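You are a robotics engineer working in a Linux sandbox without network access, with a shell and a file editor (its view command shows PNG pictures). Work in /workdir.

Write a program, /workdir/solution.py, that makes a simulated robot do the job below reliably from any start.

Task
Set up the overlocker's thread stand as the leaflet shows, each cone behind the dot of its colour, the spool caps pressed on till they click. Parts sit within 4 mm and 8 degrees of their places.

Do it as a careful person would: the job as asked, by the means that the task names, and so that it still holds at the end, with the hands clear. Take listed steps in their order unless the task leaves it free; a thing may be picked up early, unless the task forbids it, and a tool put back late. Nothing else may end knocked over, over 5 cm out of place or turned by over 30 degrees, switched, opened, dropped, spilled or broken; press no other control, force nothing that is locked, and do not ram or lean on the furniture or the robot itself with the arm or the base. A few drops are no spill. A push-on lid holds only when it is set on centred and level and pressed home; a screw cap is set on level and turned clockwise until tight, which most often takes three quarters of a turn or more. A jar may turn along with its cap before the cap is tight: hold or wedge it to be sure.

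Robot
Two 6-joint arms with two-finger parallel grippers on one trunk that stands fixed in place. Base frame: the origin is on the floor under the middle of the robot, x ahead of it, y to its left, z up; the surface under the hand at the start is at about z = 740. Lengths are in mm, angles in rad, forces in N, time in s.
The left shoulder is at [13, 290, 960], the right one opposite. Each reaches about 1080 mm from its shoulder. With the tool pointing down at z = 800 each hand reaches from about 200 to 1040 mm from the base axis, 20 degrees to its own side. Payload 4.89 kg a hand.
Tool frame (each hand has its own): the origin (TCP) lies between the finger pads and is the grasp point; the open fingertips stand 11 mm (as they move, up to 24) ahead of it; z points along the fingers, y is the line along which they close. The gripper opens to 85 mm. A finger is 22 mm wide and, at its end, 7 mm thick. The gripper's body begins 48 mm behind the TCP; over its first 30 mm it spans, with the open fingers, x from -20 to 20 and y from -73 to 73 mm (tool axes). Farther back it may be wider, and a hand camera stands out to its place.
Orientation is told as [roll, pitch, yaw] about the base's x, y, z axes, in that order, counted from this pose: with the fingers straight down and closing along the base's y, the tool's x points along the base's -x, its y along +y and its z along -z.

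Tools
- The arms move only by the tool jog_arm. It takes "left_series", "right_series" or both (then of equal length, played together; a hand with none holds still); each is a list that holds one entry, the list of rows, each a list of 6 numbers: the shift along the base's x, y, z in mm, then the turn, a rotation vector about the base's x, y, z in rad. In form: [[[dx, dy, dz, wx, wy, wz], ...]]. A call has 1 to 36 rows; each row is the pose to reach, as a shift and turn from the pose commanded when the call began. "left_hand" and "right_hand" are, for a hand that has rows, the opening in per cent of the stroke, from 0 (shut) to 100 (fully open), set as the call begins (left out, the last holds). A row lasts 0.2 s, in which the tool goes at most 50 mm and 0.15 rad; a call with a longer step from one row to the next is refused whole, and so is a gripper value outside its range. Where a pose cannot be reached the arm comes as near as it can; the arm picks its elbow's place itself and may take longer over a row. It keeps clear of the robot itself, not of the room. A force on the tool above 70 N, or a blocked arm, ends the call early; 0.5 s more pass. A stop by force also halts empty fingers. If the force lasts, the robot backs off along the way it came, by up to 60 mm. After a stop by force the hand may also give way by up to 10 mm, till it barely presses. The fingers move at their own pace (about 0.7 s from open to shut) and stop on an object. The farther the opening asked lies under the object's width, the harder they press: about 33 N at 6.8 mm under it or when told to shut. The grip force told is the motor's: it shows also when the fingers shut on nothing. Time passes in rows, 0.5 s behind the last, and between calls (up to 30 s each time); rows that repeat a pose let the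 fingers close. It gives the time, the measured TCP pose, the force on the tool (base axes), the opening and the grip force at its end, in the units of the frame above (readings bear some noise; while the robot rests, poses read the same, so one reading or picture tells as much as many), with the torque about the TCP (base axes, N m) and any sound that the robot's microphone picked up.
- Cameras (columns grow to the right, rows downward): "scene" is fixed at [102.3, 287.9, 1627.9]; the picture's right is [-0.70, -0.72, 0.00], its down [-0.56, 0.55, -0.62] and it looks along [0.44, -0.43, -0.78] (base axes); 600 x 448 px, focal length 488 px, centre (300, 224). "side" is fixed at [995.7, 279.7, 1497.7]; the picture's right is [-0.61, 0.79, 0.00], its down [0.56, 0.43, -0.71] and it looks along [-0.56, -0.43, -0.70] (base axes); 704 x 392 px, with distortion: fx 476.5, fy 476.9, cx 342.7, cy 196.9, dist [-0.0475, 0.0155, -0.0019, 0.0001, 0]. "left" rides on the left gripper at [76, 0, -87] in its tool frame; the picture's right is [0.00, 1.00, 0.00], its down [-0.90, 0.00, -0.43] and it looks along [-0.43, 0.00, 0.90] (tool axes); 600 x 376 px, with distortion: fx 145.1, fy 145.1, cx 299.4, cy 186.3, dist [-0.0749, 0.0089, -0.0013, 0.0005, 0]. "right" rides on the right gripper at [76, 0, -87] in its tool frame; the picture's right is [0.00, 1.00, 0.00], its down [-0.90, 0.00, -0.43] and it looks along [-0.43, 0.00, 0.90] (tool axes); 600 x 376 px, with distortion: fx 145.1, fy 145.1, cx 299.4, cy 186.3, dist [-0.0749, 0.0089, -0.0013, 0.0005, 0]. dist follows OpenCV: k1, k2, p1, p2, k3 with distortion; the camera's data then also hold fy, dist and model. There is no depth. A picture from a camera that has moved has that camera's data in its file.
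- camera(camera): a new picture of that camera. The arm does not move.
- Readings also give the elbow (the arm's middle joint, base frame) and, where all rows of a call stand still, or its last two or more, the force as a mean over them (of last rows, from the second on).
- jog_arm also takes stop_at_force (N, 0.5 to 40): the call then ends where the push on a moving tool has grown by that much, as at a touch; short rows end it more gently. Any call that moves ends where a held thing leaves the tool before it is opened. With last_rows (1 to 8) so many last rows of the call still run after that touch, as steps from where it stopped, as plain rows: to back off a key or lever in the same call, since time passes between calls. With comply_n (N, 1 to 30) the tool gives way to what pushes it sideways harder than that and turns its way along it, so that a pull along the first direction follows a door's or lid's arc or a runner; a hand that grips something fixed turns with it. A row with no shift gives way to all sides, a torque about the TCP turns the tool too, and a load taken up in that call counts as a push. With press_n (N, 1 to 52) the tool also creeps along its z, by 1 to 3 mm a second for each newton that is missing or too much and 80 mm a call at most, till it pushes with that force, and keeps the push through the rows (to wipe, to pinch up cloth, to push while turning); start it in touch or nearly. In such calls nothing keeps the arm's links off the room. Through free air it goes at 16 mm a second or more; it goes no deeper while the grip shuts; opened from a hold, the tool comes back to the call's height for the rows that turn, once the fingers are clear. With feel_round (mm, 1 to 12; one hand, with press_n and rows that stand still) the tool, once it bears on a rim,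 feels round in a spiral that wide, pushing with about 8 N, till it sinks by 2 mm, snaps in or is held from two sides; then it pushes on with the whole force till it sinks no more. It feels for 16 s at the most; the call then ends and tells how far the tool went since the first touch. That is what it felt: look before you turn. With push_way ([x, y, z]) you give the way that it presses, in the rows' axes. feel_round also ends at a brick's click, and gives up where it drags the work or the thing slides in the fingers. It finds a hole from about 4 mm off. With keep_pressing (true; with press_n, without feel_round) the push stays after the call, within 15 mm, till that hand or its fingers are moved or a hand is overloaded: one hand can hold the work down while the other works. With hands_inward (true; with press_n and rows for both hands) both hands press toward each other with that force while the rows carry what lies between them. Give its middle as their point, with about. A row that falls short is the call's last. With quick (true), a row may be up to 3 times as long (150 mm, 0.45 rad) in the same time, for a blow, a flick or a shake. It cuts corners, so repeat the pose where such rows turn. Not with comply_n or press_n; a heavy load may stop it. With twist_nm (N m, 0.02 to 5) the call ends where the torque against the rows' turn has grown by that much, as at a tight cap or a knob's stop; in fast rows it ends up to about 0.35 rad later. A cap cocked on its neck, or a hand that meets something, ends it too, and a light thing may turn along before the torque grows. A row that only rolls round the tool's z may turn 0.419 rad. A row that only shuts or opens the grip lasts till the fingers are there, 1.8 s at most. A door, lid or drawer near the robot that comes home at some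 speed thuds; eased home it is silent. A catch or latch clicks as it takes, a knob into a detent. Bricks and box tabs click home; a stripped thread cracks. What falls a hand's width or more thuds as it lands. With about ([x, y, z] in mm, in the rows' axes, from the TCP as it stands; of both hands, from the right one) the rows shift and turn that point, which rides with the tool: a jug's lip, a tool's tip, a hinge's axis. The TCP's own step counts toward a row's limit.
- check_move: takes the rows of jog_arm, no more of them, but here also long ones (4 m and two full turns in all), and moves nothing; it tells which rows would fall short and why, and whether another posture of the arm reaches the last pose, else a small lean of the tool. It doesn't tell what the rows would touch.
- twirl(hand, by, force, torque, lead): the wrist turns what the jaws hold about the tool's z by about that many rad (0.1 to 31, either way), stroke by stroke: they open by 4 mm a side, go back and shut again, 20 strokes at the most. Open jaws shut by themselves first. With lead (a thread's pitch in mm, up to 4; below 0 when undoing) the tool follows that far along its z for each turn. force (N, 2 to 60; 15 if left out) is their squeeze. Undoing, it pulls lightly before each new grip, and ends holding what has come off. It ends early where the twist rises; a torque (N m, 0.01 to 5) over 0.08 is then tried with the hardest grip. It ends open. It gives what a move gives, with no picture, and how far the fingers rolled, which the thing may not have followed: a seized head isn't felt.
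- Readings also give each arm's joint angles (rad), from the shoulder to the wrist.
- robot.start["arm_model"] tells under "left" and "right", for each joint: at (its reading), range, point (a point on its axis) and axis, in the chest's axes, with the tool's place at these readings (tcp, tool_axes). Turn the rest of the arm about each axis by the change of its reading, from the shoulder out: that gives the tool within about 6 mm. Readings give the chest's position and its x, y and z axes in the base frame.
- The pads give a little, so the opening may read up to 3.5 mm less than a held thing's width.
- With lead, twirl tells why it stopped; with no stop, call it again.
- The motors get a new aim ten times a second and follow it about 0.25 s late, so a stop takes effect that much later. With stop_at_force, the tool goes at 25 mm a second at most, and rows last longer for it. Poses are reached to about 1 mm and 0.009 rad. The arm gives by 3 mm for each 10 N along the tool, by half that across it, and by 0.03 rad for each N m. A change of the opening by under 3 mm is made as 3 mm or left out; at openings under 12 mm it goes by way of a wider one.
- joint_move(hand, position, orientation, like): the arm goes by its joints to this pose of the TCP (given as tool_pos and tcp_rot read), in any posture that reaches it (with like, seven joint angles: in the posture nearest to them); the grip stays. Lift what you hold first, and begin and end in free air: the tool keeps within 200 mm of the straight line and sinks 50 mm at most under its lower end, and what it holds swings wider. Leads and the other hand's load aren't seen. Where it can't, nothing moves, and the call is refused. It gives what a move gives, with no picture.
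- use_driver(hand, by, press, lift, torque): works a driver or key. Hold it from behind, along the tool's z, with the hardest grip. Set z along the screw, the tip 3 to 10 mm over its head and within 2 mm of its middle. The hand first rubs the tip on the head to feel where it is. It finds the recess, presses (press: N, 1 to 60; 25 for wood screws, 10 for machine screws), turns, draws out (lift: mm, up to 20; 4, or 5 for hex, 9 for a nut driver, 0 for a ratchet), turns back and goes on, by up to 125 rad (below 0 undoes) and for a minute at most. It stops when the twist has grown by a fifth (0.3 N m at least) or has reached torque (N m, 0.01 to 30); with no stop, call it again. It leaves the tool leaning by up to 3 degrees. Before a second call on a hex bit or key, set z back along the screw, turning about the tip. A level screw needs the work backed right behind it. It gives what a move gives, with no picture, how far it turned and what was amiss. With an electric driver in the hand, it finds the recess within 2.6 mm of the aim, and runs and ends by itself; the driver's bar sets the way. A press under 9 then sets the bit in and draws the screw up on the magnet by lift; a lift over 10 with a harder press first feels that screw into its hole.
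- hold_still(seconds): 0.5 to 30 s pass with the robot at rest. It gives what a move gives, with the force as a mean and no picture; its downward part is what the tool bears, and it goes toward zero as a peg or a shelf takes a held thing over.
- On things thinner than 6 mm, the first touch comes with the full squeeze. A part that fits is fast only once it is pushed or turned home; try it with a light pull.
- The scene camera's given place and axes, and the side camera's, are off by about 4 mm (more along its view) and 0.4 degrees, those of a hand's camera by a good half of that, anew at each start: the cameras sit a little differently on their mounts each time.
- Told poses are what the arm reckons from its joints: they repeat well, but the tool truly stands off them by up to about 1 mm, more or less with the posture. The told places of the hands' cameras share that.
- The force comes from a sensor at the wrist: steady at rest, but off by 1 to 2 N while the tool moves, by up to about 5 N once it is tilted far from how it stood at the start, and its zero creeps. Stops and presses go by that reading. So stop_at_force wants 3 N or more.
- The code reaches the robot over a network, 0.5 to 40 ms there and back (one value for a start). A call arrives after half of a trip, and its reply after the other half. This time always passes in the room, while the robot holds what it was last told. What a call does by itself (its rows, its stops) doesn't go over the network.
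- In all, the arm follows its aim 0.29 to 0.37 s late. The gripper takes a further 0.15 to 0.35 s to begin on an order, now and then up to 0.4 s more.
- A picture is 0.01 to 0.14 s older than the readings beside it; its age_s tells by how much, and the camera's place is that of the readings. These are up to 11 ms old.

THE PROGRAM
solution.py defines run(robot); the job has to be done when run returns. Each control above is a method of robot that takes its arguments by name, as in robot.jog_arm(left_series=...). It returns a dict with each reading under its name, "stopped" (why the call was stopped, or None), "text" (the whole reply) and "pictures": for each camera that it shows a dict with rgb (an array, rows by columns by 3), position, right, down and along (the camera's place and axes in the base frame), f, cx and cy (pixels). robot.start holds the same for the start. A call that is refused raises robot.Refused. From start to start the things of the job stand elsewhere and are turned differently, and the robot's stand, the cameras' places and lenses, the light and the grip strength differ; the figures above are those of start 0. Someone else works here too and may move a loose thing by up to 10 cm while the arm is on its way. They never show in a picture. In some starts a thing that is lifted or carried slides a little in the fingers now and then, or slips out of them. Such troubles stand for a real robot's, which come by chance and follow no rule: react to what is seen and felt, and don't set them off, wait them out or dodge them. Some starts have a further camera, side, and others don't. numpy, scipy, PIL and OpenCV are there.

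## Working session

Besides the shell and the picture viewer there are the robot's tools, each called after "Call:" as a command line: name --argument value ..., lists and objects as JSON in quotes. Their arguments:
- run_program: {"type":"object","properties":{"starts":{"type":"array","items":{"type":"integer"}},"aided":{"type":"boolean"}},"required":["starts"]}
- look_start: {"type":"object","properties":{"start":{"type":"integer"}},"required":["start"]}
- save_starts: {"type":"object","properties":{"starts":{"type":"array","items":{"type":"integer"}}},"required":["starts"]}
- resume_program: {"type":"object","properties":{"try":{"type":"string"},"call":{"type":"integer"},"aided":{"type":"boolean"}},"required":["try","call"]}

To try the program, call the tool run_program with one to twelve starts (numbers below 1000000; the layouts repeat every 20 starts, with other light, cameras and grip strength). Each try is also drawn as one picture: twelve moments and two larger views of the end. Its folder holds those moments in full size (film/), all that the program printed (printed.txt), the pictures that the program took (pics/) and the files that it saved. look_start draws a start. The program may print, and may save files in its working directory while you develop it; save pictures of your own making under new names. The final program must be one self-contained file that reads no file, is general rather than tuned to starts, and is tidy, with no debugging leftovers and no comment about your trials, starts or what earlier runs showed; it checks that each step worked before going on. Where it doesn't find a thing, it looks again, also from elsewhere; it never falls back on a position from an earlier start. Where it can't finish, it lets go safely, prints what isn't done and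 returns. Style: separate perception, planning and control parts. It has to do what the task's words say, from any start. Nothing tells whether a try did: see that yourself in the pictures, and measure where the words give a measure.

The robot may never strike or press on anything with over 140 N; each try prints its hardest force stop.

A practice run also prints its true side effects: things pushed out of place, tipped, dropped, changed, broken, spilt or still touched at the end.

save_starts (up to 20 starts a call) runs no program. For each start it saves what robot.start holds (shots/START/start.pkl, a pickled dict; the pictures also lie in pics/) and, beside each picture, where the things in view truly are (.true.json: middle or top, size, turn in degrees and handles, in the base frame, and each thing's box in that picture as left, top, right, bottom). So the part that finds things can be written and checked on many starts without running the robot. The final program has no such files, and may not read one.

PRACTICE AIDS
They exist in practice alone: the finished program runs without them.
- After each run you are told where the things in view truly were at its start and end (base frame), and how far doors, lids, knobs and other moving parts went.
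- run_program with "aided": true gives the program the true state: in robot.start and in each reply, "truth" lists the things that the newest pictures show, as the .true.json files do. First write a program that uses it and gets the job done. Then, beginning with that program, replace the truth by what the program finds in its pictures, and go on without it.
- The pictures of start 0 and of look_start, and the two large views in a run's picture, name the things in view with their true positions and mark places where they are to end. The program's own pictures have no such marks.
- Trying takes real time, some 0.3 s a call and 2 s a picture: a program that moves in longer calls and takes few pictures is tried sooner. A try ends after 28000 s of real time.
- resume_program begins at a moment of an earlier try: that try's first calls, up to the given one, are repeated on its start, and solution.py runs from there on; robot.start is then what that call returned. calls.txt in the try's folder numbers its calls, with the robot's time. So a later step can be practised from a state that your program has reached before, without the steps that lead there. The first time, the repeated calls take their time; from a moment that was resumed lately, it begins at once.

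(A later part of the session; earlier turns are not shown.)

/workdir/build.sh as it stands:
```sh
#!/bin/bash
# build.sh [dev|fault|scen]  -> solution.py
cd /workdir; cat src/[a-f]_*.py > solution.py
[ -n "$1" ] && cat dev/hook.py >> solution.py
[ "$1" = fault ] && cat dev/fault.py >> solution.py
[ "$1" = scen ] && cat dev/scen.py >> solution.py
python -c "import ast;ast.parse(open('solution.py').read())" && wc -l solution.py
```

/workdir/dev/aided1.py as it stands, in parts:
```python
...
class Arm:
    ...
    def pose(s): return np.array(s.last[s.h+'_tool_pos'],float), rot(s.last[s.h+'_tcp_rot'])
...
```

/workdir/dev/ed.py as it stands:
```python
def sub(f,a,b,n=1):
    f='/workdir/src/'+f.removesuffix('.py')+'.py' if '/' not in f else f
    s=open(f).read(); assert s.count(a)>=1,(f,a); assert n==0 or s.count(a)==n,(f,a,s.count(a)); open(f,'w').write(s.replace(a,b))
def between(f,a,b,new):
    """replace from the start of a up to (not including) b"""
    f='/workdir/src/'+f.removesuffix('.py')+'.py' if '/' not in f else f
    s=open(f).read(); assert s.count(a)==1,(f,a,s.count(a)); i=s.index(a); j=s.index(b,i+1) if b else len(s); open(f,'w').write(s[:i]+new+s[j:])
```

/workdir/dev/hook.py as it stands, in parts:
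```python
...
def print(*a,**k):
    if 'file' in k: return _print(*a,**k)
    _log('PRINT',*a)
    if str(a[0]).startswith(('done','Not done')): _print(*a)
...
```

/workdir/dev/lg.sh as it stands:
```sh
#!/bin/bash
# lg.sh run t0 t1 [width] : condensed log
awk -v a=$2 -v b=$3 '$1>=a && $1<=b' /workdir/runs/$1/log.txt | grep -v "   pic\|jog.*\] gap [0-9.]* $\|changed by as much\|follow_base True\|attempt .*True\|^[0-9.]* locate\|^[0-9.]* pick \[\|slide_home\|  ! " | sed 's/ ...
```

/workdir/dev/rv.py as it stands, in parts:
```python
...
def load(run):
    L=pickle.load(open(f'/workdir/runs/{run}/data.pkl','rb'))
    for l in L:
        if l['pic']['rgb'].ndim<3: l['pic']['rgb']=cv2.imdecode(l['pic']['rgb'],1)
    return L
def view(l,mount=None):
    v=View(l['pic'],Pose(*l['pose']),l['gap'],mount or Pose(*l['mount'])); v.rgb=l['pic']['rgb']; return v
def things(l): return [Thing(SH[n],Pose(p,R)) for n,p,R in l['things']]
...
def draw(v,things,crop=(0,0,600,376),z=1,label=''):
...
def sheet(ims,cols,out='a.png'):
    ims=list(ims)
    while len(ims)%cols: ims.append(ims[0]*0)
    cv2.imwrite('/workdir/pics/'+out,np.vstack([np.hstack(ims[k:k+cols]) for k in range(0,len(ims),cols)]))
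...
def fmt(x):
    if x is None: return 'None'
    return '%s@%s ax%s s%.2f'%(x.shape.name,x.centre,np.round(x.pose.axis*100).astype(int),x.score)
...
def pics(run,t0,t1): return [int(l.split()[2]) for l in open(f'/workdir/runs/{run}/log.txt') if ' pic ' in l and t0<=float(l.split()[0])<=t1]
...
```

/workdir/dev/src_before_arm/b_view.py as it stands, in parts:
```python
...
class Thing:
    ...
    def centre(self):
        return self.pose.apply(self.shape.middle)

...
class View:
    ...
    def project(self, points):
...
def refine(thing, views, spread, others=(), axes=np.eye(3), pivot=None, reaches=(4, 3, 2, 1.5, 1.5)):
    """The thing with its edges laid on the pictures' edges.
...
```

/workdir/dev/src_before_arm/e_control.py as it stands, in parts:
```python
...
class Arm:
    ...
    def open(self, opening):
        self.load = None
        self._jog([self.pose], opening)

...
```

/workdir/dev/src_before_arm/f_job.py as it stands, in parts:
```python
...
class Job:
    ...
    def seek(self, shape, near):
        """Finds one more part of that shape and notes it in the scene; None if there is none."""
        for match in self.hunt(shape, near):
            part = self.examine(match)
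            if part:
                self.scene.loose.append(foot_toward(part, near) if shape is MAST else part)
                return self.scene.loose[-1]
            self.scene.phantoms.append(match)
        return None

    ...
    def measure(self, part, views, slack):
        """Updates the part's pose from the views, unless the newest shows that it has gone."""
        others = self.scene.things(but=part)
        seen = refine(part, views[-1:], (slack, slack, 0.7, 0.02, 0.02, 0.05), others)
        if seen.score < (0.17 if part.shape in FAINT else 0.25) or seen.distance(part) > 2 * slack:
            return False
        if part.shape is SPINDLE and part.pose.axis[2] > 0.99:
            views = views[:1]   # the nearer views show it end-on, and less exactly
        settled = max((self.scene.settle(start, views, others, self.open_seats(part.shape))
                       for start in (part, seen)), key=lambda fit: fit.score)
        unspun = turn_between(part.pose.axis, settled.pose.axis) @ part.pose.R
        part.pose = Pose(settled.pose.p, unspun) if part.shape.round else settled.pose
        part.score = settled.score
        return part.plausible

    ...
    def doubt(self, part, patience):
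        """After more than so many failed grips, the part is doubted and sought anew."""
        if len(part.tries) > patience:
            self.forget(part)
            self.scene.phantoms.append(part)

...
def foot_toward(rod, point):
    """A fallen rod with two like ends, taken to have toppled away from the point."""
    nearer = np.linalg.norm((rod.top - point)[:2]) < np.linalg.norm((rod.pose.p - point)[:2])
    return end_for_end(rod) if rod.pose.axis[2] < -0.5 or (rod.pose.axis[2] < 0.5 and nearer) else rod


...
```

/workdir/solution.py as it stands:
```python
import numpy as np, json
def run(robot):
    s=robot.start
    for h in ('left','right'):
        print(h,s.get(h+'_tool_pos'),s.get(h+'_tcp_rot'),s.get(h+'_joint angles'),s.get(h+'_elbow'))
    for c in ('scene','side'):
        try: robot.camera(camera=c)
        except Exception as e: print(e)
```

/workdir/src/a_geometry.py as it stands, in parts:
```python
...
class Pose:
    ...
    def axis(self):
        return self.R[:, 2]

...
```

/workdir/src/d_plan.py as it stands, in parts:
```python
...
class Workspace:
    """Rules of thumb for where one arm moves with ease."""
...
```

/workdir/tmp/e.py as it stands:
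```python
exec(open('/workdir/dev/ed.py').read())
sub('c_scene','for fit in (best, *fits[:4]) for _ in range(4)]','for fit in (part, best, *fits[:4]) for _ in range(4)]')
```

```bash
cd /workdir && dev/lg.sh 043_start608 195 262 210 | head -50; echo; dev/lg.sh 043_start606 935 1010 210 | head -40
```

```text
196.6 measure [spindle@[544.4 140.7 797. ] ax[0 0 100] s0.93 (err [-0.6 0.7 0. ] tilt 0)] -> True
199.7 measure [spindle@[544.4 140.7 797. ] ax[0 0 100] s0.93 (err [-0.6 0.7 0. ] tilt 0)] -> True
202.7 PRINT FAULT spindle row 1 of 21 [544.5, 140.8, 887.7]
205.5 PRINT spindle at +96: the spindle slipped out of the fingers
218.2 find_pushed -> P[543.8 185.6 749.4] z[0 0 100] y[0 100 0]
218.2 find_strays -> [spindle@[537.2 141. 796.1] ax[-16 1 99] s0.54 (err [-0.8 1. -0.9] tilt 10)]
238.4 examine -> spindle@[537.2 141.2 796. ] ax[-16 1 99] s0.52 (err [-0.8 1.2 -1. ] tilt 10)
242.2 measure [spindle@[541. 140.3 797.3] ax[0 0 100] s0.52 (err [3. 0.3 0.3] tilt 10)] -> True
242.2 to_seat -> Plan lean 0.00 above True w 10 give 3.5 spot None
245.4 measure [spindle@[541. 140.3 797.3] ax[0 0 100] s0.51 (err [3. 0.3 0.3] tilt 10)] -> True
247.7 PRINT spindle at +96: the fingers met something over the spindle
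252.9 measure [spindle@[542.2 140.4 797.4] ax[0 0 100] s0.54 (err [4.2 0.4 0.4] tilt 10)] -> True
252.9 to_seat -> Plan lean 0.00 above True w 10 give 3.5 spot None
256.1 measure [spindle@[542.2 140.4 797.4] ax[0 0 100] s0.54 (err [4.2 0.4 0.4] tilt 10)] -> False
256.1 PRINT spindle at +96: the spindle is no longer there

936.4 jog l 4 [795.4, 195.8, 917.0] [-0.002, -0.002, -1.555] F [0.5, 0.2, -0.2] gap 9.9 ['hardest press of base, trunk or arm so far: 79 N', 'stops so far: 1']
936.4 PRINT FAULT mast row 13 of 17 [782.2, 26.3, 927.9]
942.0 jog l 1 [779.9, -1.9, 927.2] [-0.002, 0.001, -1.573] F [0.4, 0.6, 1.0] gap 23.5 ['hardest press of base, trunk or arm so far: 79 N', 'stops so far: 1']
942.0 PRINT mast at +0: the mast slipped out of the fingers
943.3 jog l 1 [780.0, -1.9, 927.2] [-0.002, 0.001, -1.573] F [0.6, 0.4, 0.8] gap 45.5 ['hardest press of base, trunk or arm so far: 79 N', 'stops so far: 1']
944.4 jog l 2 [780.0, -2.1, 938.1] [-0.002, 0.001, -1.573] F [0.5, 0.3, 0.3] gap 45.5 ['hardest press of base, trunk or arm so far: 79 N', 'stops so far: 1']
949.0 jog l 19 [824.2, 68.6, 952.6] [-0.002, -0.297, 0.002] F [0.9, 0.4, 1.3] gap 85.3 ['hardest press of base, trunk or arm so far: 79 N', 'stops so far: 1']
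952.1 jog l 11 [844.5, -72.2, 953.2] [-0.002, -0.297, 0.002] F [0.7, 0.3, 1.1] gap 85.3 ['hardest press of base, trunk or arm so far: 79 N', 'stops so far: 1']
955.1 jog l 10 [776.2, -1.9, 950.2] [0.002, -0.003, -0.002] F [1.1, -0.3, 0.6] gap 85.3 ['hardest press of base, trunk or arm so far: 79 N', 'stops so far: 1']
955.1 find_pushed -> P[795.6 284.5 750.2] z[0 0 100] y[0 100 0]
955.1 find_strays -> [mast@[783.9 20.2 848.1] ax[0 0 100] s0.31 (err [2.9 0.2 0.1] tilt 0), mast@[913.3 -35. 783.4] ax[-31 86 40] s0.28 (err [132.3 -55. -64.6] tilt 0), mast@[905.9 -15.6 745.1] ax[11 -99 0] s0.
968.1 jog l 10 [799.7, 20.0, 959.6] [0.003, -0.602, -0.004] F [1.7, 1.4, 1.2] gap 60.3 ['hardest press of base, trunk or arm so far: 79 N', 'stops so far: 1']
973.6 jog l 23 [783.8, 4.6, 959.5] [0.0, -0.602, -1.566] F [2.4, 1.0, -0.1] gap 60.3 ['hardest press of base, trunk or arm so far: 79 N', 'stops so far: 1']
976.5 jog l 10 [783.5, -55.4, 931.0] [-0.005, 0.004, -1.569] F [0.1, 0.1, 0.7] gap 60.3 ['hardest press of base, trunk or arm so far: 79 N', 'stops so far: 1']
976.5 examine -> mast@[781.9 20.3 847.8] ax[0 0 100] s0.59 (err [0.9 0.3 -0.2] tilt 0)
982.1 jog l 21 [813.3, 38.2, 986.0] [0.003, 0.002, 0.518] F [0.7, 0.1, 0.1] gap 27.3 ['hardest press of base, trunk or arm so far: 79 N', 'stops so far: 1']
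982.1 measure [mast@[781.9 19.5 848.1] ax[0 0 100] s0.17 (err [0.9 -0.5 0.1] tilt 0)] -> False
982.1 PRINT mast at +0: the mast is no longer there
983.6 jog l 1 [813.3, 38.1, 986.0] [0.003, 0.002, 0.518] F [0.6, 0.1, 0.2] gap 49.3 ['hardest press of base, trunk or arm so far: 79 N', 'stops so far: 1']
984.7 jog l 2 [813.4, 38.3, 995.6] [0.003, 0.002, 0.518] F [0.4, -0.5, 0.0] gap 49.3 ['hardest press of base, trunk or arm so far: 79 N', 'stops so far: 1']
988.5 jog l 12 [826.0, 89.3, 953.4] [0.002, -0.302, 0.004] F [0.7, 0.3, 1.0] gap 85.3 ['hardest press of base, trunk or arm so far: 79 N', 'stops so far: 1']
991.6 jog l 11 [846.3, -50.6, 952.5] [-0.002, -0.298, -0.002] F [0.8, 0.4, 1.2] gap 85.3 ['hardest press of base, trunk or arm so far: 79 N', 'stops so far: 1']
994.5 jog l 10 [778.2, 19.8, 951.0] [-0.004, -0.003, -0.002] F [0.3, 0.2, 0.5] gap 85.3 ['hardest press of base, trunk or arm so far: 79 N', 'stops so far: 1']
994.5 find_pushed -> P[795.3 284.4 750.5] z[0 0 100] y[0 100 0]
994.5 find_strays -> [mast@[781.9 20.1 847.6] ax[0 0 100] s0.53 (err [0.9 0.1 -0.4] tilt 0), mast@[913.3 -34.2 783.2] ax[33 -85 -42] s0.32 (err [132.3 -54.2 -64.8] tilt 0), mast@[903.4 -11.3 745. ] ax[0 -100 0]
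1007.4 jog l 10 [797.5, 20.6, 958.9] [-0.001, -0.602, 0.004] F [1.3, 1.0, 1.0] gap 60.3 ['hardest press of base, trunk or arm so far: 79 N', 'stops so far: 1']
```

```bash
cd /workdir && grep "measure \[mast" runs/043_start606/log.txt | awk '$1>950' | cut -c1-120 | head -30; cat > tmp/m606.py <<'E'
exec(open('/workdir/dev/rv.py').read())
run='043_start606'; L=load(run); idx=pics(run,968,983); print(idx)
ims=[]
for i in idx:
    v=view(L[i]); T=things(L[i]); m=[t for t in T if t.shape is MAST][-1]
    seen=refine(m,[v],(4,4,.7,.02,.02,.05),[t for t in T if t is not m]); print(i,fmt(m),fmt(seen),seen.pose.yaw,m.pose.yaw)
    u=v.project(m.centre[None])[0].astype(int); x0=int(np.clip(u[0]-70,0,460)); y0=int(np.clip(u[1]-70,0,236))
    ims+= [draw(v,[],(x0,y0,x0+140,y0+140),2.5,i),draw(v,[seen],(x0,y0,x0+140,y0+140),2.5,i)]
sheet(ims,4)
E
python tmp/m606.py; sed -n 1,60p src/b_view.py | grep -n "class Thing" -A45
```

```text
982.1 measure [mast@[781.9  19.5 848.1] ax[  0   0 100] s0.17 (err [ 0.9 -0.5  0.1] tilt 0), [View], 4] -> False cpu0.1
1021.3 measure [mast@[782.   20.2 848. ] ax[  0   0 100] s0.17 (err [ 1.   0.2 -0. ] tilt 0), [View], 4] -> False cpu0.1
1060.0 measure [mast@[782.3  19.6 848. ] ax[  0   0 100] s0.17 (err [ 1.3 -0.4  0. ] tilt 0), [View], 4] -> False cpu0.1
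1099.6 measure [mast@[782.6  20.2 847.9] ax[  0   0 100] s0.23 (err [ 1.6  0.2 -0.1] tilt 0), [View], 4] -> False cpu0.1
1138.6 measure [mast@[782.1  20.1 848. ] ax[  0   0 100] s0.19 (err [1.1 0.1 0. ] tilt 0), [View], 4] -> False cpu0.1
1177.9 measure [mast@[782.   19.7 848. ] ax[  0   0 100] s0.14 (err [ 1.  -0.3 -0. ] tilt 0), [View], 4] -> False cpu0.1
1216.1 measure [mast@[782.1  19.7 847.9] ax[  0   0 100] s0.21 (err [ 1.1 -0.3 -0.1] tilt 0), [View], 4] -> False cpu0.1
1255.3 measure [mast@[782.   20.2 847.3] ax[  0   0 100] s0.60 (err [ 1.   0.2 -0.7] tilt 0), [View], 4] -> False cpu0.0
1295.0 measure [mast@[782.1  20.2 847.7] ax[  0   0 100] s0.59 (err [ 1.1  0.2 -0.3] tilt 0), [View], 4] -> False cpu0.0
1334.2 measure [mast@[782.2  20.2 847.9] ax[  0   0 100] s0.22 (err [ 1.2  0.2 -0.1] tilt 0), [View], 4] -> False cpu0.0
1372.0 measure [mast@[782.3  19.8 848. ] ax[  0   0 100] s0.18 (err [ 1.3 -0.2  0. ] tilt 0), [View], 4] -> False cpu0.1
1410.4 measure [mast@[782.4  20.1 847.9] ax[  0   0 100] s0.23 (err [ 1.4  0.1 -0.1] tilt 0), [View], 4] -> False cpu0.1
1448.1 measure [mast@[782.2  19.7 847.9] ax[  0   0 100] s0.19 (err [ 1.2 -0.3 -0.1] tilt 0), [View], 4] -> False cpu0.0
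1486.5 measure [mast@[781.9  19.9 848. ] ax[  0   0 100] s0.19 (err [ 0.9 -0.1  0. ] tilt 0), [View], 4] -> False cpu0.0
1524.1 measure [mast@[782.2  20.4 847.9] ax[  0   0 100] s0.18 (err [ 1.2  0.4 -0.1] tilt 0), [View], 4] -> False cpu0.1
1562.0 measure [mast@[782.1  20.2 847.3] ax[  0   0 100] s0.59 (err [ 1.1  0.2 -0.7] tilt 0), [View], 4] -> False cpu0.0
1599.6 measure [mast@[782.3  20.1 848. ] ax[  0   0 100] s0.23 (err [1.3 0.1 0. ] tilt 0), [View], 4] -> False cpu0.0
1637.5 measure [mast@[782.2  19.7 848. ] ax[  0   0 100] s0.17 (err [ 1.2 -0.3 -0. ] tilt 0), [View], 4] -> False cpu0.0
1676.3 measure [mast@[781.9  19.9 848. ] ax[  0   0 100] s0.20 (err [ 0.9 -0.1 -0. ] tilt 0), [View], 4] -> False cpu0.1
1715.7 measure [mast@[782.1  19.9 848. ] ax[  0   0 100] s0.22 (err [ 1.1 -0.1 -0. ] tilt 0), [View], 4] -> False cpu0.1
1754.9 measure [mast@[781.7  20.1 848. ] ax[  0   0 100] s0.17 (err [ 0.7  0.1 -0. ] tilt 0), [View], 4] -> False cpu0.0
1793.4 measure [mast@[781.9  20.3 847.9] ax[  0   0 100] s0.22 (err [ 0.9  0.3 -0.1] tilt 0), [View], 4] -> False cpu0.1
1831.9 measure [mast@[781.8  19.9 848. ] ax[  0   0 100] s0.20 (err [ 0.8 -0.1 -0. ] tilt 0), [View], 4] -> False cpu0.1
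1869.9 measure [mast@[782.   20.2 847.9] ax[  0   0 100] s0.18 (err [ 1.   0.2 -0.1] tilt 0), [View], 4] -> False cpu0.1
1908.1 measure [mast@[781.9  19.8 848. ] ax[  0   0 100] s0.20 (err [ 0.9 -0.2 -0. ] tilt 0), [View], 4] -> False cpu0.1
1946.6 measure [mast@[782.5  19.9 848. ] ax[  0   0 100] s0.17 (err [ 1.5 -0.1 -0. ] tilt 0), [View], 4] -> False cpu0.1
1985.3 measure [mast@[782.2  20.4 848. ] ax[  0   0 100] s0.22 (err [1.2 0.4 0. ] tilt 0), [View], 4] -> False cpu0.1
[139, 140, 141, 142]
139 mast@[783.9  20.2 848.1] ax[  0   0 100] s0.00 mast@[779.8  18.5 848.1] ax[  0   0 100] s0.26 2.753591802766176 2.7259608920384046
140 mast@[783.9  20.2 848.1] ax[  0   0 100] s0.00 mast@[783.4  19.9 848.1] ax[  0   0 100] s0.38 2.727544172497757 2.7259608920384046
141 mast@[783.9  20.2 848.1] ax[  0   0 100] s0.00 mast@[783.7  20.1 848.1] ax[  0   0 100] s0.00 2.7274489642631177 2.7259608920384046
142 mast@[781.9  20.3 847.8] ax[  0   0 100] s0.00 mast@[782.   19.5 847.7] ax[  0   0 100] s0.18 3.1293664839856294 3.110502882916512
23:class Thing:
24-    shape: Shape
25-    pose: Pose
26-    score: float = 0.0
27-    tries: tuple = ()   # for each try to pick it up, the tool's pose then, if any
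28-
29-    @property
30-    def centre(self):
31-        return self.pose.apply(self.shape.middle)
32-
33-    @property
34-    def top(self):
35-        return self.pose.apply(self.shape.height * Z)
36-
37-    @property
38-    def tilt(self):
39-        return angle_between(self.pose.axis, Z)
40-
41-    @property
42-    def plausible(self):
43-        return self.score > (0.26 if self.shape in FAINT else 0.35)
44-
45-    def skin(self):
46-        return self.pose.apply(self.shape.skin)
47-
48-    def bulk(self):
49-        """Points on the thing and in its hollow."""
50-        return self.pose.apply(self.shape.bulk)
51-
52-    def laid(self, angle, level):
53-        """The thing put on that level at that angle from upright; an upright rod keeps its top's place."""
54-        axis = self.pose.axis
55-        if angle:
56-            heading = np.cross(self.pose.R[:, 1], Z) if self.shape is GUIDE else axis
57-            pose = resting(self.shape, angle, np.arctan2(heading[1], heading[0]), level)
58-            return Thing(self.shape, pose.shifted(self.centre * [1, 1, 0]))
59-        x, y, _ = self.top if self.shape in RODS else self.centre
60-        return Thing(self.shape, Pose([x, y, level], turn_between(axis, Z) @ self.pose.R))
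```

View /workdir/pics/a.png

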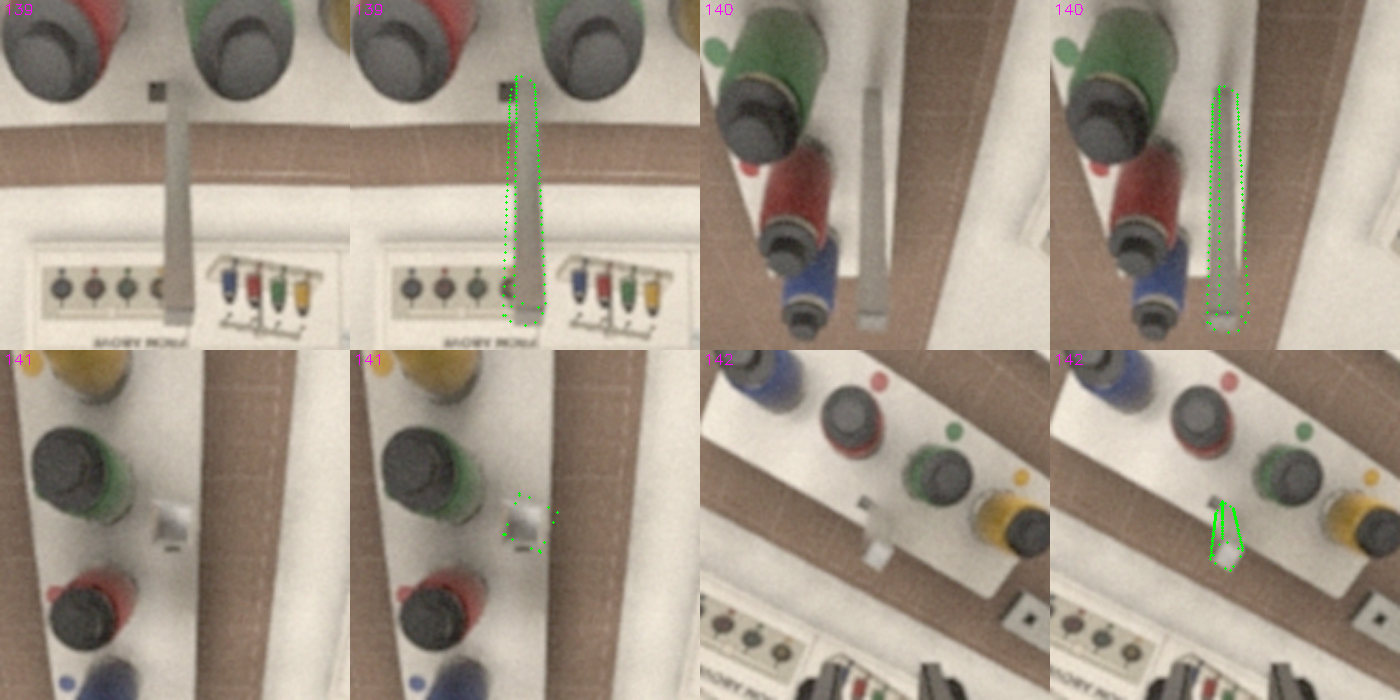

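```bash
cd /workdir && python - <<'E'
exec(open('dev/ed.py').read())
sub('b_view','''    tries: tuple = ()   # for each try to pick it up, the tool's pose then, if any
''','''    tries: tuple = ()       # for each try to pick it up, the tool's pose then, if any
    examined: bool = False  # seen from several sides, and not touched since
''')
sub('f_job','''                self.scene.loose.append(foot_toward(part, near) if shape is MAST else part)
                return self.scene.loose[-1]
''','''                part = foot_toward(part, near) if shape is MAST else part
                part.examined = True
                self.scene.loose.append(part)
                return part
''')
sub('f_job','''        others = self.scene.things(but=part)
        seen = refine(part, views[-1:], (slack''','''        if part.examined and part.shape in RODS and abs(part.pose.axis[2]) > 0.95:
            return True     # a standing rod shows less well from above than it did from the sides
        others = self.scene.things(but=part)
        seen = refine(part, views[-1:], (slack''')
sub('f_job','''        if len(part.tries) > patience:
''','''        part.examined = False
        if len(part.tries) > patience:
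''')
E
grep -h "measure \[mast" runs/03[146]_*/log.txt runs/043*/log.txt | grep " 4\] " | grep "ax\[  0   0 100\]" | grep -v "848\.\|847\." | sed 's/.* s\([0-9.]*\) .*/\1/' | sort -n | tr '\n' ' '; echo; dev/lg.sh 043_start605 1040 1235 200 | grep -v "jog\|landing"| head -70
```

```text
0.49 0.50 0.50 0.52 0.52 0.53 0.53 0.54 0.54 0.54 0.55 0.55 0.56 0.56 0.56 0.56 0.57 0.57 0.57 0.57 0.57 0.58 0.58 0.58 0.58 0.58 0.58 0.59 0.59 0.59 0.60 0.60 0.61 0.62 0.63 0.63 0.63 0.65 0.66 0.67 
1047.4 examine -> mast@[428.3 1.9 797.9] ax[18 -78 60] s0.18 (err [-162.7 117.9 19.9] tilt 90)
1069.1 examine -> mast@[581.8 -110.2 778.4] ax[0 -100 0] s0.38 (err [-9.2 5.8 0.4] tilt 90)
1072.5 measure [mast@[581.8 -110.4 778.4] ax[1 -100 0] s0.50 (err [-9.2 5.6 0.4] tilt 90)] -> True
1072.5 to_seat -> Plan lean -0.79 above True w 10 give 3.5 spot None
1076.0 measure [mast@[581.8 -112.4 778.3] ax[0 -100 0] s0.46 (err [-9.2 3.6 0.3] tilt 90)] -> True
1080.3 PRINT mast at +0: the fingers met something over the mast
1087.0 measure [mast@[580.8 -113.1 776.7] ax[-1 -100 1] s0.61 (err [-9.2 2.9 -1.3] tilt 90)] -> True
1087.0 check right hand would fall short: row 5, 6, 7, 8, 9 (row 5: joint 6 at its end (1 is at the shoulder); short by 8.0 mm and 1.431 rad; another posture of the arm reaches the last pose)
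1087.0 check right hand would fall short: row 6, 7, 8, 9, 10 (row 6: joint 6 at its end (1 is at the shoulder); short by 8.0 mm and 1.361 rad; another posture of the arm reaches the last pose)
1087.0 check right hand would fall short: row 5, 6, 7, 8, 9 (row 5: joint 6 at its end (1 is at the shoulder); short by 9.0 mm and 1.449 rad; another posture of the arm reaches the last pose)
1087.0 to_seat -> None
1101.4 measure [mast@[580.3 -114.3 777.1] ax[-1 -100 0] s0.46 (err [-9.7 1.7 -0.9] tilt 90)] -> True
1101.4 to_seat -> Plan lean 0.98 above True w 10 give 3.5 spot None
1104.5 measure [mast@[580.3 -113.6 777.1] ax[-1 -100 3] s0.45 (err [-9.7 2.4 -0.9] tilt 90)] -> True
1107.1 PRINT mast at +0: the fingers met something over the mast
1111.8 PRINT mast at +0: a move was refused: row 1 steps farther than a row can; nothing moved
1115.8 PRINT mast at +0: a move was refused: row 1 steps farther than a row can; nothing moved
1122.1 measure [mast@[579.3 -112.5 778.4] ax[-2 -100 0] s0.45 (err [-9.7 3.5 0.4] tilt 90)] -> True
1122.1 to_seat -> None
1122.1 to_mat -> Plan lean 0.00 above False w 10 give 6.0 spot P[638.3 -217.5 754.5] z[-71 -71 0] y[71 -71 0]
1125.2 measure [mast@[579.3 -114.7 778.3] ax[-3 -100 0] s0.42 (err [-9.7 1.3 0.3] tilt 90)] -> True
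1129.5 PRINT mast at +0: the fingers met something over the mast
1135.5 measure [mast@[579.7 -115. 779.2] ax[-2 -100 2] s0.46 (err [-10.3 1. 1.2] tilt 90)] -> True
1135.5 to_seat -> None
1149.3 measure [mast@[580. -113.7 779.4] ax[-2 -100 4] s0.61 (err [-10. 2.3 1.4] tilt 90)] -> True
1149.3 to_seat -> None
1149.3 to_mat -> Plan lean 0.00 above False w 10 give 6.0 spot P[638.2 -217.6 754.5] z[-71 -71 4] y[71 -71 0]
1154.0 measure [mast@[580.3 -112.7 778.4] ax[-2 -100 0] s0.47 (err [-9.7 3.3 0.4] tilt 90)] -> True
1157.8 PRINT mast at +0: the fingers met something over the mast
1172.2 find_pushed -> P[595.9 234. 749.9] z[0 0 100] y[0 100 0]
1172.2 find_strays -> [mast@[581.4 -109.9 778.6] ax[-1 -100 0] s0.35 (err [-9.6 6.1 0.6] tilt 90)]
1195.0 examine -> mast@[581.7 -110.1 778.7] ax[1 100 0] s0.44 (err [-9.3 5.9 0.7] tilt 90)
1198.1 measure [mast@[581.3 -110.6 779.4] ax[1 100 2] s0.56 (err [-9.7 5.4 1.4] tilt 90)] -> True
1198.1 to_seat -> None
1211.6 measure [mast@[581.3 -108.4 778.2] ax[2 100 0] s0.36 (err [-9.7 7.6 0.2] tilt 90)] -> True
1211.6 to_seat -> None
1211.6 to_mat -> Plan lean 0.00 above False w 10 give 6.0 spot P[638.3 -217.5 754.5] z[-71 -71 0] y[71 -71 0]
1215.0 measure [mast@[581.3 -109.8 782.1] ax[1 99 11] s0.37 (err [-9.7 6.2 4.1] tilt 90)] -> True
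1219.1 PRINT mast at +0: the fingers met something over the mast
1224.9 measure [mast@[581.9 -108.4 778.2] ax[-1 100 0] s0.15 (err [-6.1 8.6 0.2] tilt 90)] -> False
1224.9 PRINT mast at +0: the mast is no longer there
```

```bash
cd /workdir && cat dev/res.sh; grep " pic " runs/043_start608/log.txt | awk '$1>200 && $1<225'; grep " pic " runs/043_start606/log.txt | awk '($1>940 && $1<960)||($1>500 && $1<530)'; grep " pic " runs/043_start604/log.txt | awk '$1>900 && $1<925'; dev/res.sh 043_start608 $(grep " pic " runs/043_start608/log.txt | awk '$1>206{print $1; exit}') "[('spindle',(544,141,880))]"
```

```text
#!/bin/bash
# res.sh run t0 [missing python list] [forget list]
cd /workdir; ./build.sh dev; echo "RUN,T0,MISSING,FORGET='$1',$2,${3:-[]},${4:-[]}" >> solution.py; cat dev/resume.py >> solution.py
grep " $2 s" runs/$1/calls.txt
212.4    pic 34
215.3    pic 35
218.2    pic 36
520.4    pic 75
525.7    pic 76
528.8    pic 77
949.0    pic 136
952.1    pic 137
955.1    pic 138
902.1    pic 134
908.4    pic 135
912.0    pic 136
917.2    pic 137
923.4    pic 138
2396 solution.py
122 212.4 s jog_arm
123 212.4 s camera
```

Call:
resume_program --try "043_start608" --call 123 --aided true

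```text
start 608: the program ran to its end; ended at 990 s after 501 calls; force stops 0; side effects: none; picture: runs/046_start608/film.png
truly, at the start (base frame, mm): thread stand base middle [495.0, -90.0, 761.0], turned -90.0 degrees; spindle middle [545.0, 275.0, 797.0], turned -90.0 degrees; cone holder middle [390.0, -449.0, 762.0], turned -28.0 degrees; overlocker cone middle [345.0, 120.0, 782.0], turned -90.0 degrees; spindle middle [545.0, 230.0, 797.0], turned -90.0 degrees; cone holder middle [292.0, -421.0, 762.0], turned -67.0 degrees; overlocker cone middle [452.0, 207.0, 782.0], turned -157.0 degrees; spindle middle [545.0, 185.0, 797.0], turned -90.0 degrees; cone holder middle [375.0, -302.0, 762.0], turned 20.0 degrees; overlocker cone middle [429.0, 94.0, 782.0], turned 167.0 degrees; spindle middle [545.0, 140.0, 797.0], turned -90.0 degrees; cone holder middle [465.0, -418.0, 762.0], turned 70.0 degrees; overlocker cone middle [345.0, 210.0, 782.0], turned -90.0 degrees; square mast middle [545.0, 95.0, 824.0], turned -90.0 degrees; thread guide middle [369.0, -64.0, 759.0], turned -81.0 degrees; spool cap middle [500.0, -290.0, 760.0], turned -90.0 degrees
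truly, at the end (base frame, mm): thread stand base middle [495.0, -90.0, 761.0], turned -90.0 degrees; spindle middle [487.0, -186.0, 803.0], turned -91.0 degrees; cone holder middle [488.0, 7.0, 786.0], turned -38.0 degrees; overlocker cone middle [488.0, 7.0, 810.0], turned -90.0 degrees; spindle middle [487.0, -122.0, 803.0], turned -92.0 degrees; cone holder middle [488.0, -186.0, 786.0], turned -143.0 degrees; overlocker cone middle [487.0, -57.0, 810.0], turned -157.0 degrees; spindle middle [487.0, -58.0, 803.0], turned -93.0 degrees; cone holder middle [488.0, -122.0, 786.0], turned -8.0 degrees; overlocker cone middle [488.0, -121.0, 810.0], turned 167.0 degrees; spindle middle [487.0, 6.0, 803.0], turned -81.0 degrees; cone holder middle [487.0, -58.0, 786.0], turned 38.0 degrees; overlocker cone middle [489.0, -185.0, 810.0], turned -90.0 degrees; square mast middle [531.0, -90.0, 830.0], turned -90.0 degrees; thread guide middle [511.0, -90.0, 899.0], turned -90.0 degrees; spool cap middle [487.0, -186.0, 848.0], turned -60.0 degrees
done 18/18 clock 990 cpu 58 calls 501 pics 106 taps {'cone holder': 12, 'spool cap': 14}
```

```bash
cd /workdir && cat dev/resume.py; grep "measure_load\|  short\|PRINT" runs/046_start608/log.txt | sed 's/\[View, [^)]*)[^>]*>//; s/  */ /g' | cut -c1-170 | sed -n 1,75p; grep -h "done" runs/043*/printed.txt runs/034*/printed.txt
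```

```text
# ---- resume from a logged picture (dev) ----
def _restore(job):
    SH={s.name:s for s in [BASE,RACK,SPINDLE,HOLDER,CAP,MAST,GUIDE,*CONES.values()]}
    L=pickle.load(open(f'/workdir/runs/{RUN}/data.pkl','rb')); L=[l for l in L if l['clock']<=T0+.06]; l=L[-1]
    T=[Thing(SH[n],Pose(p,R)) for n,p,R in l['things']]; sc=Scene(T[0]); k=[t.shape for t in T].index(RACK)
    sc.fitted=[(t.shape,T[0].pose.inverse()*t.pose) for t in T[1:k]]; sc.rack=T[k]; sc.loose=T[k+1:]
    m=[x for x in open(f'/workdir/runs/{RUN}/log.txt') if 'stock mat@' in x][-1].split('[')[1].split(']')[0].split()
    sc.mat=Thing(MAT,Pose((float(m[0]),float(m[1]),sc.level-9))); sc.leaflet_x=sc.mat.pose.p[0]+180
    job.scene=sc; job.arm=getattr(job,l['h'])
    for x in L: getattr(job,x['h']).mount=Pose(*x['mount'])
    job.steps=steps_for(sc.base,COLOURS)
    for s in job.steps: s.done=any(sh is s.shape and np.linalg.norm(p.p-s.seat.p)<1 for sh,p in sc.fitted)
    job.missing.update({SH[n]:np.array(p,float) for n,p in MISSING})
    for n in FORGET: job.forget([t for t in sc.loose if t.shape.name==n][-1])
Job.get_to_know_table=_restore
_Robot0=_Robot.__init__
def _init(s,r):
    _Robot0(s,r); s.start=dict(r.start)
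    if 'left_tool_pos' not in s.start or 'right_tool_pos' not in s.start: s.start.update(r.hold_still(seconds=0.5))
    s.start.setdefault('chest position',[0,0,960])
    s.start.setdefault('arm_model',{n:dict(point=[[60,420*k,0]]) for n,k in (('left',1),('right',-1))})
_Robot.__init__=_init
256.6 measure_load spindle@[485.8 6.4 840.9] ax[ -1 0 100] s0.41 (err [-1.2 1.4 -0.1] tilt 0) cpu0.0
263.1 short -0.6 spindle@[486.1 6.5 802.5] ax[ -1 0 100] s0.00 (err [-0.9 1.5 -0.5] tilt 0)
295.3 measure_load cone holder@[486. 6.8 879.8] ax[ 0 0 100] s0.35 (err [ 0. 0.8 -10.2] tilt 0) cpu0.0
299.9 short 68.0 cone holder@[490. 7.2 853.8] ax[ 0 1 100] s0.00 (err [ -0. 1.2 -10.2] tilt 1)
306.9 PRINT cone holder at +96 mm along the base: the cone holder does not show in its seat
447.9 measure_load cone holder@[488.6 4.1 883. ] ax[ 0 0 100] s0.35 (err [-0.4 0.1 -2. ] tilt 0) cpu0.0
452.2 short 78.0 cone holder@[489.7 6.3 862. ] ax[ 0 0 100] s0.00 (err [-0.3 0.3 -2. ] tilt 0)
455.0 measure_load cone holder@[489.2 5.2 881.9] ax[ 0 0 100] s0.35 (err [ 0.2 0.2 -2.1] tilt 0) cpu0.0
457.9 short 77.8 cone holder@[489.1 6. 861.5] ax[ 0 0 100] s0.00 (err [ 0.1 0. -2.5] tilt 0)
464.5 short 77.7 cone holder@[489.5 8.2 861.4] ax[ 0 0 100] s0.00 (err [-0.5 0.2 -2.6] tilt 0)
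469.6 short 77.8 cone holder@[488.8 4.9 861.5] ax[ 0 0 100] s0.00 (err [-0.2 -0.1 -2.5] tilt 0)
476.5 short -0.2 cone holder@[487.9 7.1 783.5] ax[ 0 -1 100] s0.00 (err [-0.1 0.1 -2.5] tilt 0)
499.6 measure_load cone holder@[489.4 -57.7 880. ] ax[ 0 0 100] s0.36 (err [-0.6 0.3 -3. ] tilt 0) cpu0.0
502.5 short 77.9 cone holder@[489.5 -59.2 861.1] ax[ -1 0 100] s0.00 (err [-0.5 -0.2 -2.9] tilt 0)
505.3 measure_load cone holder@[489.4 -59.1 882. ] ax[ 0 0 100] s0.37 (err [ 0.4 -0.1 -2. ] tilt 0) cpu0.0
509.6 short 78.6 cone holder@[489.6 -59.1 861.5] ax[ 0 -1 100] s0.00 (err [-0.4 -0.1 -2.5] tilt 0)
513.3 short 78.3 cone holder@[489.5 -57.2 861.2] ax[ 0 0 100] s0.00 (err [-0.5 -0.2 -2.8] tilt 0)
517.0 short 78.5 cone holder@[488.9 -59.8 861.4] ax[ 0 0 100] s0.00 (err [-0.1 0.2 -2.6] tilt 0)
524.0 short 0.6 cone holder@[487.6 -57.3 783.5] ax[ 0 0 100] s0.00 (err [-0.4 -0.3 -2.5] tilt 0)
544.8 measure_load cone holder@[ 489.4 -122.2 879.1] ax[ 0 0 100] s0.37 (err [ 0.4 0.8 -1.9] tilt 0) cpu0.0
547.7 short 79.0 cone holder@[ 489.3 -122.5 861.7] ax[ 0 0 100] s0.00 (err [ 0.3 0.5 -2.3] tilt 0)
550.5 measure_load cone holder@[ 489.4 -122.9 880.9] ax[ 0 1 100] s0.40 (err [ 0.4 0.1 -3.1] tilt 0) cpu0.0
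553.4 short 78.6 cone holder@[ 489.8 -122.8 861.3] ax[ 0 0 100] s0.00 (err [-0.2 0.2 -2.7] tilt 0)
557.1 short 78.4 cone holder@[ 490.3 -121.2 861.1] ax[ 0 0 100] s0.00 (err [ 0.3 0.8 -2.9] tilt 0)
560.9 short 78.6 cone holder@[ 488.6 -124.6 861.3] ax[ 0 0 100] s0.00 (err [ 0.6 0.4 -2.7] tilt 0)
567.8 short 0.8 cone holder@[ 488.1 -120.9 783.5] ax[ 0 0 100] s0.00 (err [ 0.1 0.1 -2.5] tilt 0)
597.2 measure_load cone holder@[ 488.8 -187.6 880.1] ax[ -1 0 100] s0.41 (err [-1.2 0.4 0.1] tilt 0) cpu0.0
611.7 measure_load cone holder@[ 485.7 -184.5 883. ] ax[ 0 0 100] s0.45 (err [-0.3 0.5 1. ] tilt 0) cpu0.0
617.7 short 2.2 cone holder@[ 486.6 -185.3 787.1] ax[ 0 0 100] s0.00 (err [-0.4 0.7 1.1] tilt 0)
642.2 measure_load blue cone@[ 486.1 -185.2 903.6] ax[ 0 0 100] s0.55 (err [-0.9 0.8 0.6] tilt 0) cpu0.0
650.8 short 1.7 blue cone@[ 485.8 -185.3 810.9] ax[ 0 0 100] s0.00 (err [-1.2 0.7 0.9] tilt 0)
672.0 measure_load red cone@[ 487.4 -120.7 902.1] ax[ 0 1 100] s0.64 (err [-0.6 0.3 0.1] tilt 0) cpu0.0
678.0 short 0.7 red cone@[ 485.7 -120.5 810.1] ax[ 0 0 100] s0.00 (err [-1.3 0.5 0.1] tilt 0)
699.6 measure_load green cone@[485.8 -56.3 903.2] ax[ 0 0 100] s0.57 (err [-1.2 0.7 1.2] tilt 0) cpu0.0
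708.3 short 1.1 green cone@[486.5 -57.6 810.6] ax[ 0 0 100] s0.00 (err [-1.5 0.4 0.6] tilt 0)
730.3 measure_load yellow cone@[486.7 6.7 904.1] ax[ 0 0 100] s0.59 (err [-1.3 0.7 1.1] tilt 0) cpu0.0
737.5 short 1.0 yellow cone@[486.5 7.1 810.6] ax[ 0 0 100] s0.00 (err [-0.5 1.1 0.6] tilt 0)
765.2 measure_load spool cap@[486.4 6.8 881.3] ax[ 0 0 100] s0.30 (err [-13.6 296.8 121.3] tilt 0) cpu0.0
769.5 short 13.3 spool cap@[489.4 7. 860.6] ax[ 0 0 100] s0.00 (err [-10.6 297. 100.6] tilt 0)
772.3 measure_load spool cap@[489. 6.6 880.9] ax[ 0 0 100] s0.34 (err [-11. 296.6 120.9] tilt 0) cpu0.0
778.0 short 13.7 spool cap@[490.2 6.6 860.7] ax[ 0 0 100] s0.00 (err [ -9.8 296.6 100.7] tilt 0)
781.8 short 13.6 spool cap@[489.9 9.1 860.6] ax[ 0 0 100] s0.00 (err [-10.1 299.1 100.6] tilt 0)
785.5 short 13.6 spool cap@[490. 4.8 860.6] ax[ 0 0 100] s0.00 (err [-10. 294.8 100.6] tilt 0)
791.2 short 0.6 spool cap@[487.8 6.8 847.6] ax[ 0 0 100] s0.00 (err [-12.2 296.8 87.6] tilt 0)
812.5 measure_load spool cap@[489.1 -57.2 879.6] ax[ 0 0 100] s0.34 (err [-10.9 232.8 119.6] tilt 0) cpu0.0
815.5 short 13.0 spool cap@[489.8 -57.1 859.8] ax[ 0 1 100] s0.00 (err [-10.2 232.9 99.8] tilt 0)
818.3 measure_load spool cap@[488.2 -57.3 880.6] ax[ 0 0 100] s0.35 (err [-11.8 232.7 120.6] tilt 0) cpu0.0
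821.3 short 13.2 spool cap@[489.7 -56.3 859.7] ax[ 0 0 100] s0.00 (err [-10.3 233.7 99.7] tilt 0)
825.1 short 13.5 spool cap@[488.1 -55.2 860. ] ax[ 0 0 100] s0.00 (err [-11.9 234.8 100. ] tilt 0)
828.8 short 13.2 spool cap@[490. -57.5 859.7] ax[ 0 0 100] s0.00 (err [-10. 232.5 99.7] tilt 0)
839.3 short -0.6 spool cap@[487.9 -56.7 845.9] ax[ 0 1 100] s0.00 (err [-12.1 233.3 85.9] tilt 0)
859.6 measure_load spool cap@[ 488.6 -119.9 879.9] ax[ 0 -1 100] s0.00 (err [-11.4 170.1 119.9] tilt 0) cpu0.0
865.2 short 14.9 spool cap@[ 490.1 -120.8 861.1] ax[ 0 -1 100] s0.00 (err [ -9.9 169.2 101.1] tilt 0)
868.0 measure_load spool cap@[ 489.9 -121.3 880.5] ax[ 0 0 100] s0.33 (err [-10.1 168.7 120.5] tilt 0) cpu0.0
870.9 short 14.9 spool cap@[ 489.3 -120.3 860.8] ax[ 0 0 100] s0.00 (err [-10.7 169.7 100.8] tilt 0)
874.6 short 15.0 spool cap@[ 488.5 -119.6 860.9] ax[ 0 0 100] s0.00 (err [-11.5 170.4 100.9] tilt 0)
878.4 short 15.2 spool cap@[ 489.9 -121.5 861.1] ax[ 0 0 100] s0.00 (err [-10.1 168.5 101.1] tilt 0)
883.5 short 14.4 spool cap@[ 488.1 -120.4 860.3] ax[ 1 0 100] s0.00 (err [-11.9 169.6 100.3] tilt 0)
888.6 short 15.5 spool cap@[ 491.2 -122.1 861.4] ax[ 0 0 100] s0.00 (err [ -8.8 167.9 101.4] tilt 0)
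892.9 short 1.8 spool cap@[ 488.2 -121. 847.7] ax[ 0 -1 100] s0.00 (err [-11.8 169. 87.7] tilt 0)
912.1 measure_load spool cap@[ 489.3 -185.1 880.2] ax[ 0 0 100] s0.31 (err [ 0.3 -1.1 -0.8] tilt 0) cpu0.0
918.8 short 1.0 spool cap@[ 489.6 -185.2 846.8] ax[ 0 1 100] s0.00 (err [ 0.6 -0.2 -1.2] tilt 1)
946.0 measure_load mast@[533.2 -89.8 865.5] ax[ 0 0 100] s0.75 (err [-0.8 1.2 -0.5] tilt 0) cpu0.0
951.0 short 1.9 mast@[529.8 -89.3 830. ] ax[ 0 0 100] s0.00 (err [-1.2 0.7 -0. ] tilt 0)
975.5 measure_load thread guide@[529.9 -88.8 933.2] ax[ -1 1 100] s0.63 (err [-1.1 0.3 1.1] tilt 0) cpu0.0
981.8 short 3.0 thread guide@[529.8 -89.8 900.1] ax[ 0 0 100] s0.00 (err [-0.2 0.3 1.1] tilt 0)
990.0 PRINT done 18/18 clock 990 cpu 58 calls 501 pics 106 taps {'cone holder': 12, 'spool cap': 14}
done 18/18 clock 1284 cpu 209 calls 728 pics 191 taps {'spindle': 1}
done 18/18 clock 1009 cpu 177 calls 556 pics 141 taps {}
done 18/18 clock 955 cpu 144 calls 568 pics 151 taps {}
done 18/18 clock 1357 cpu 231 calls 778 pics 203 taps {}
done 18/18 clock 1440 cpu 230 calls 842 pics 214 taps {}
done 18/18 clock 1339 cpu 189 calls 790 pics 194 taps {'mast': 1}
Not done: mast at +0 mm along the base
Not done: thread guide at +0 mm along the base
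done 16/18 clock 1994 cpu 431 calls 1140 pics 325 taps {}
done 18/18 clock 1388 cpu 249 calls 787 pics 207 taps {}
Not done: spindle at +96 mm along the base
Not done: cone holder at +96 mm along the base
Not done: yellow cone at +96 mm along the base
Not done: spool cap at +96 mm along the base
done 14/18 clock 1747 cpu 400 calls 1111 pics 302 taps {}
done 18/18 clock 1014 cpu 166 calls 574 pics 150 taps {}
done 18/18 clock 636 cpu 56 calls 395 pics 102 taps {}
done 18/18 clock 734 cpu 65 calls 455 pics 116 taps {}
done 18/18 clock 719 cpu 68 calls 436 pics 110 taps {}
done 18/18 clock 672 cpu 56 calls 404 pics 102 taps {}
done 18/18 clock 745 cpu 67 calls 451 pics 116 taps {}
done 18/18 clock 706 cpu 59 calls 436 pics 109 taps {'spindle': 2}
done 18/18 clock 776 cpu 62 calls 467 pics 115 taps {}
done 18/18 clock 734 cpu 68 calls 438 pics 115 taps {}
done 18/18 clock 681 cpu 55 calls 397 pics 102 taps {}
done 18/18 clock 834 cpu 74 calls 481 pics 127 taps {}
```

```bash
cd /workdir && dev/res.sh 043_start606 949.0 "[('mast',(780,0,927))]"
```

```text
2396 solution.py
526 949.0 s jog_arm
```

Call:
resume_program --try "043_start606" --call 526 --aided true

```text
start 606: the program ran to its end; ended at 1159 s after 109 calls; force stops 0; side effects: none; picture: runs/047_start606/film.png
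truly, at the start (base frame, mm): thread stand base middle [745.0, 10.0, 761.0], turned -90.0 degrees; spindle middle [795.0, 375.0, 797.0], turned -90.0 degrees; cone holder middle [626.0, -205.0, 762.0], turned 141.0 degrees; overlocker cone middle [595.0, 220.0, 782.0], turned -90.0 degrees; spindle middle [795.0, 330.0, 797.0], turned -90.0 degrees; cone holder middle [606.0, -333.0, 762.0], turned -158.0 degrees; overlocker cone middle [705.0, 290.0, 782.0], turned 46.0 degrees; spindle middle [795.0, 285.0, 797.0], turned -90.0 degrees; cone holder middle [759.0, -356.0, 762.0], turned 139.0 degrees; overlocker cone middle [695.0, 210.0, 782.0], turned -90.0 degrees; spindle middle [795.0, 240.0, 797.0], turned -90.0 degrees; cone holder middle [524.0, -265.0, 759.0], turned 61.0 degrees; overlocker cone middle [595.0, 310.0, 782.0], turned -90.0 degrees; square mast middle [795.0, 195.0, 824.0], turned -90.0 degrees; thread guide middle [601.0, 10.0, 759.0], turned -90.0 degrees; spool cap middle [750.0, -190.0, 760.0], turned -90.0 degrees
truly, at the end (base frame, mm): thread stand base middle [745.0, 10.0, 761.0], turned -90.0 degrees; spindle middle [737.0, -86.0, 803.0], turned -98.0 degrees; cone holder middle [737.0, -87.0, 786.0], turned 118.0 degrees; overlocker cone middle [737.0, 107.0, 810.0], turned -89.0 degrees; spindle middle [736.0, -23.0, 803.0], turned -90.0 degrees; cone holder middle [737.0, 107.0, 786.0], turned 172.0 degrees; overlocker cone middle [737.0, 43.0, 810.0], turned 45.0 degrees; spindle middle [737.0, 42.0, 803.0], turned -89.0 degrees; cone holder middle [737.0, 42.0, 786.0], turned 109.0 degrees; overlocker cone middle [736.0, -23.0, 810.0], turned -89.0 degrees; spindle middle [737.0, 106.0, 803.0], turned -90.0 degrees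; cone holder middle [736.0, -23.0, 786.0], turned 122.0 degrees; overlocker cone middle [736.0, -87.0, 810.0], turned -17.0 degrees; square mast middle [781.0, 10.0, 830.0], turned 0.0 degrees; thread guide middle [762.0, 10.0, 899.0], turned -91.0 degrees; spool cap middle [737.0, -86.0, 848.0], turned -98.0 degrees
done 18/18 clock 1159 cpu 31 calls 109 pics 29 taps {}
```

```bash
cd /workdir && dev/res.sh 043_start604 917.2
```

```text
2396 solution.py
553 917.2 s jog_arm
554 917.2 s camera
```

Call:
resume_program --try "043_start604" --call 554 --aided true

```text
start 604: the program ran to its end; ended at 1201 s after 150 calls; force stops 0; side effects: none; picture: runs/048_start604/film.png
truly, at the start (base frame, mm): thread stand base middle [495.0, -40.0, 761.0], turned -90.0 degrees; spindle middle [545.0, 325.0, 797.0], turned -90.0 degrees; cone holder middle [279.0, -253.0, 761.0], turned -57.0 degrees; overlocker cone middle [345.0, 170.0, 782.0], turned -90.0 degrees; spindle middle [545.0, 280.0, 797.0], turned -90.0 degrees; cone holder middle [376.0, -328.0, 762.0], turned -38.0 degrees; overlocker cone middle [464.0, 250.0, 782.0], turned 115.0 degrees; spindle middle [545.0, 235.0, 797.0], turned -90.0 degrees; cone holder middle [377.0, -254.0, 762.0], turned 159.0 degrees; overlocker cone middle [445.0, 160.0, 782.0], turned -90.0 degrees; spindle middle [545.0, 190.0, 797.0], turned -90.0 degrees; cone holder middle [485.0, -380.0, 762.0], turned -125.0 degrees; overlocker cone middle [330.0, 252.0, 782.0], turned -169.0 degrees; square mast middle [545.0, 145.0, 824.0], turned -90.0 degrees; thread guide middle [383.0, -33.0, 759.0], turned -98.0 degrees; spool cap middle [500.0, -240.0, 760.0], turned -90.0 degrees
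truly, at the end (base frame, mm): thread stand base middle [495.0, -40.0, 761.0], turned -90.0 degrees; spindle middle [487.0, -136.0, 803.0], turned -89.0 degrees; cone holder middle [487.0, -72.0, 786.0], turned 38.0 degrees; overlocker cone middle [488.0, 57.0, 810.0], turned 91.0 degrees; spindle middle [487.0, -72.0, 803.0], turned -78.0 degrees; cone holder middle [487.0, -8.0, 786.0], turned -23.0 degrees; overlocker cone middle [488.0, -8.0, 810.0], turned 115.0 degrees; spindle middle [487.0, -8.0, 803.0], turned -91.0 degrees; cone holder middle [487.0, -136.0, 786.0], turned 158.0 degrees; overlocker cone middle [487.0, -72.0, 810.0], turned -89.0 degrees; spindle middle [487.0, 56.0, 803.0], turned -89.0 degrees; cone holder middle [488.0, 56.0, 786.0], turned -108.0 degrees; overlocker cone middle [488.0, -136.0, 810.0], turned -168.0 degrees; square mast middle [531.0, -40.0, 830.0], turned -90.0 degrees; thread guide middle [511.0, -40.0, 899.0], turned -90.0 degrees; spool cap middle [487.0, -136.0, 848.0], turned -172.0 degrees
done 18/18 clock 1201 cpu 55 calls 150 pics 36 taps {}
```

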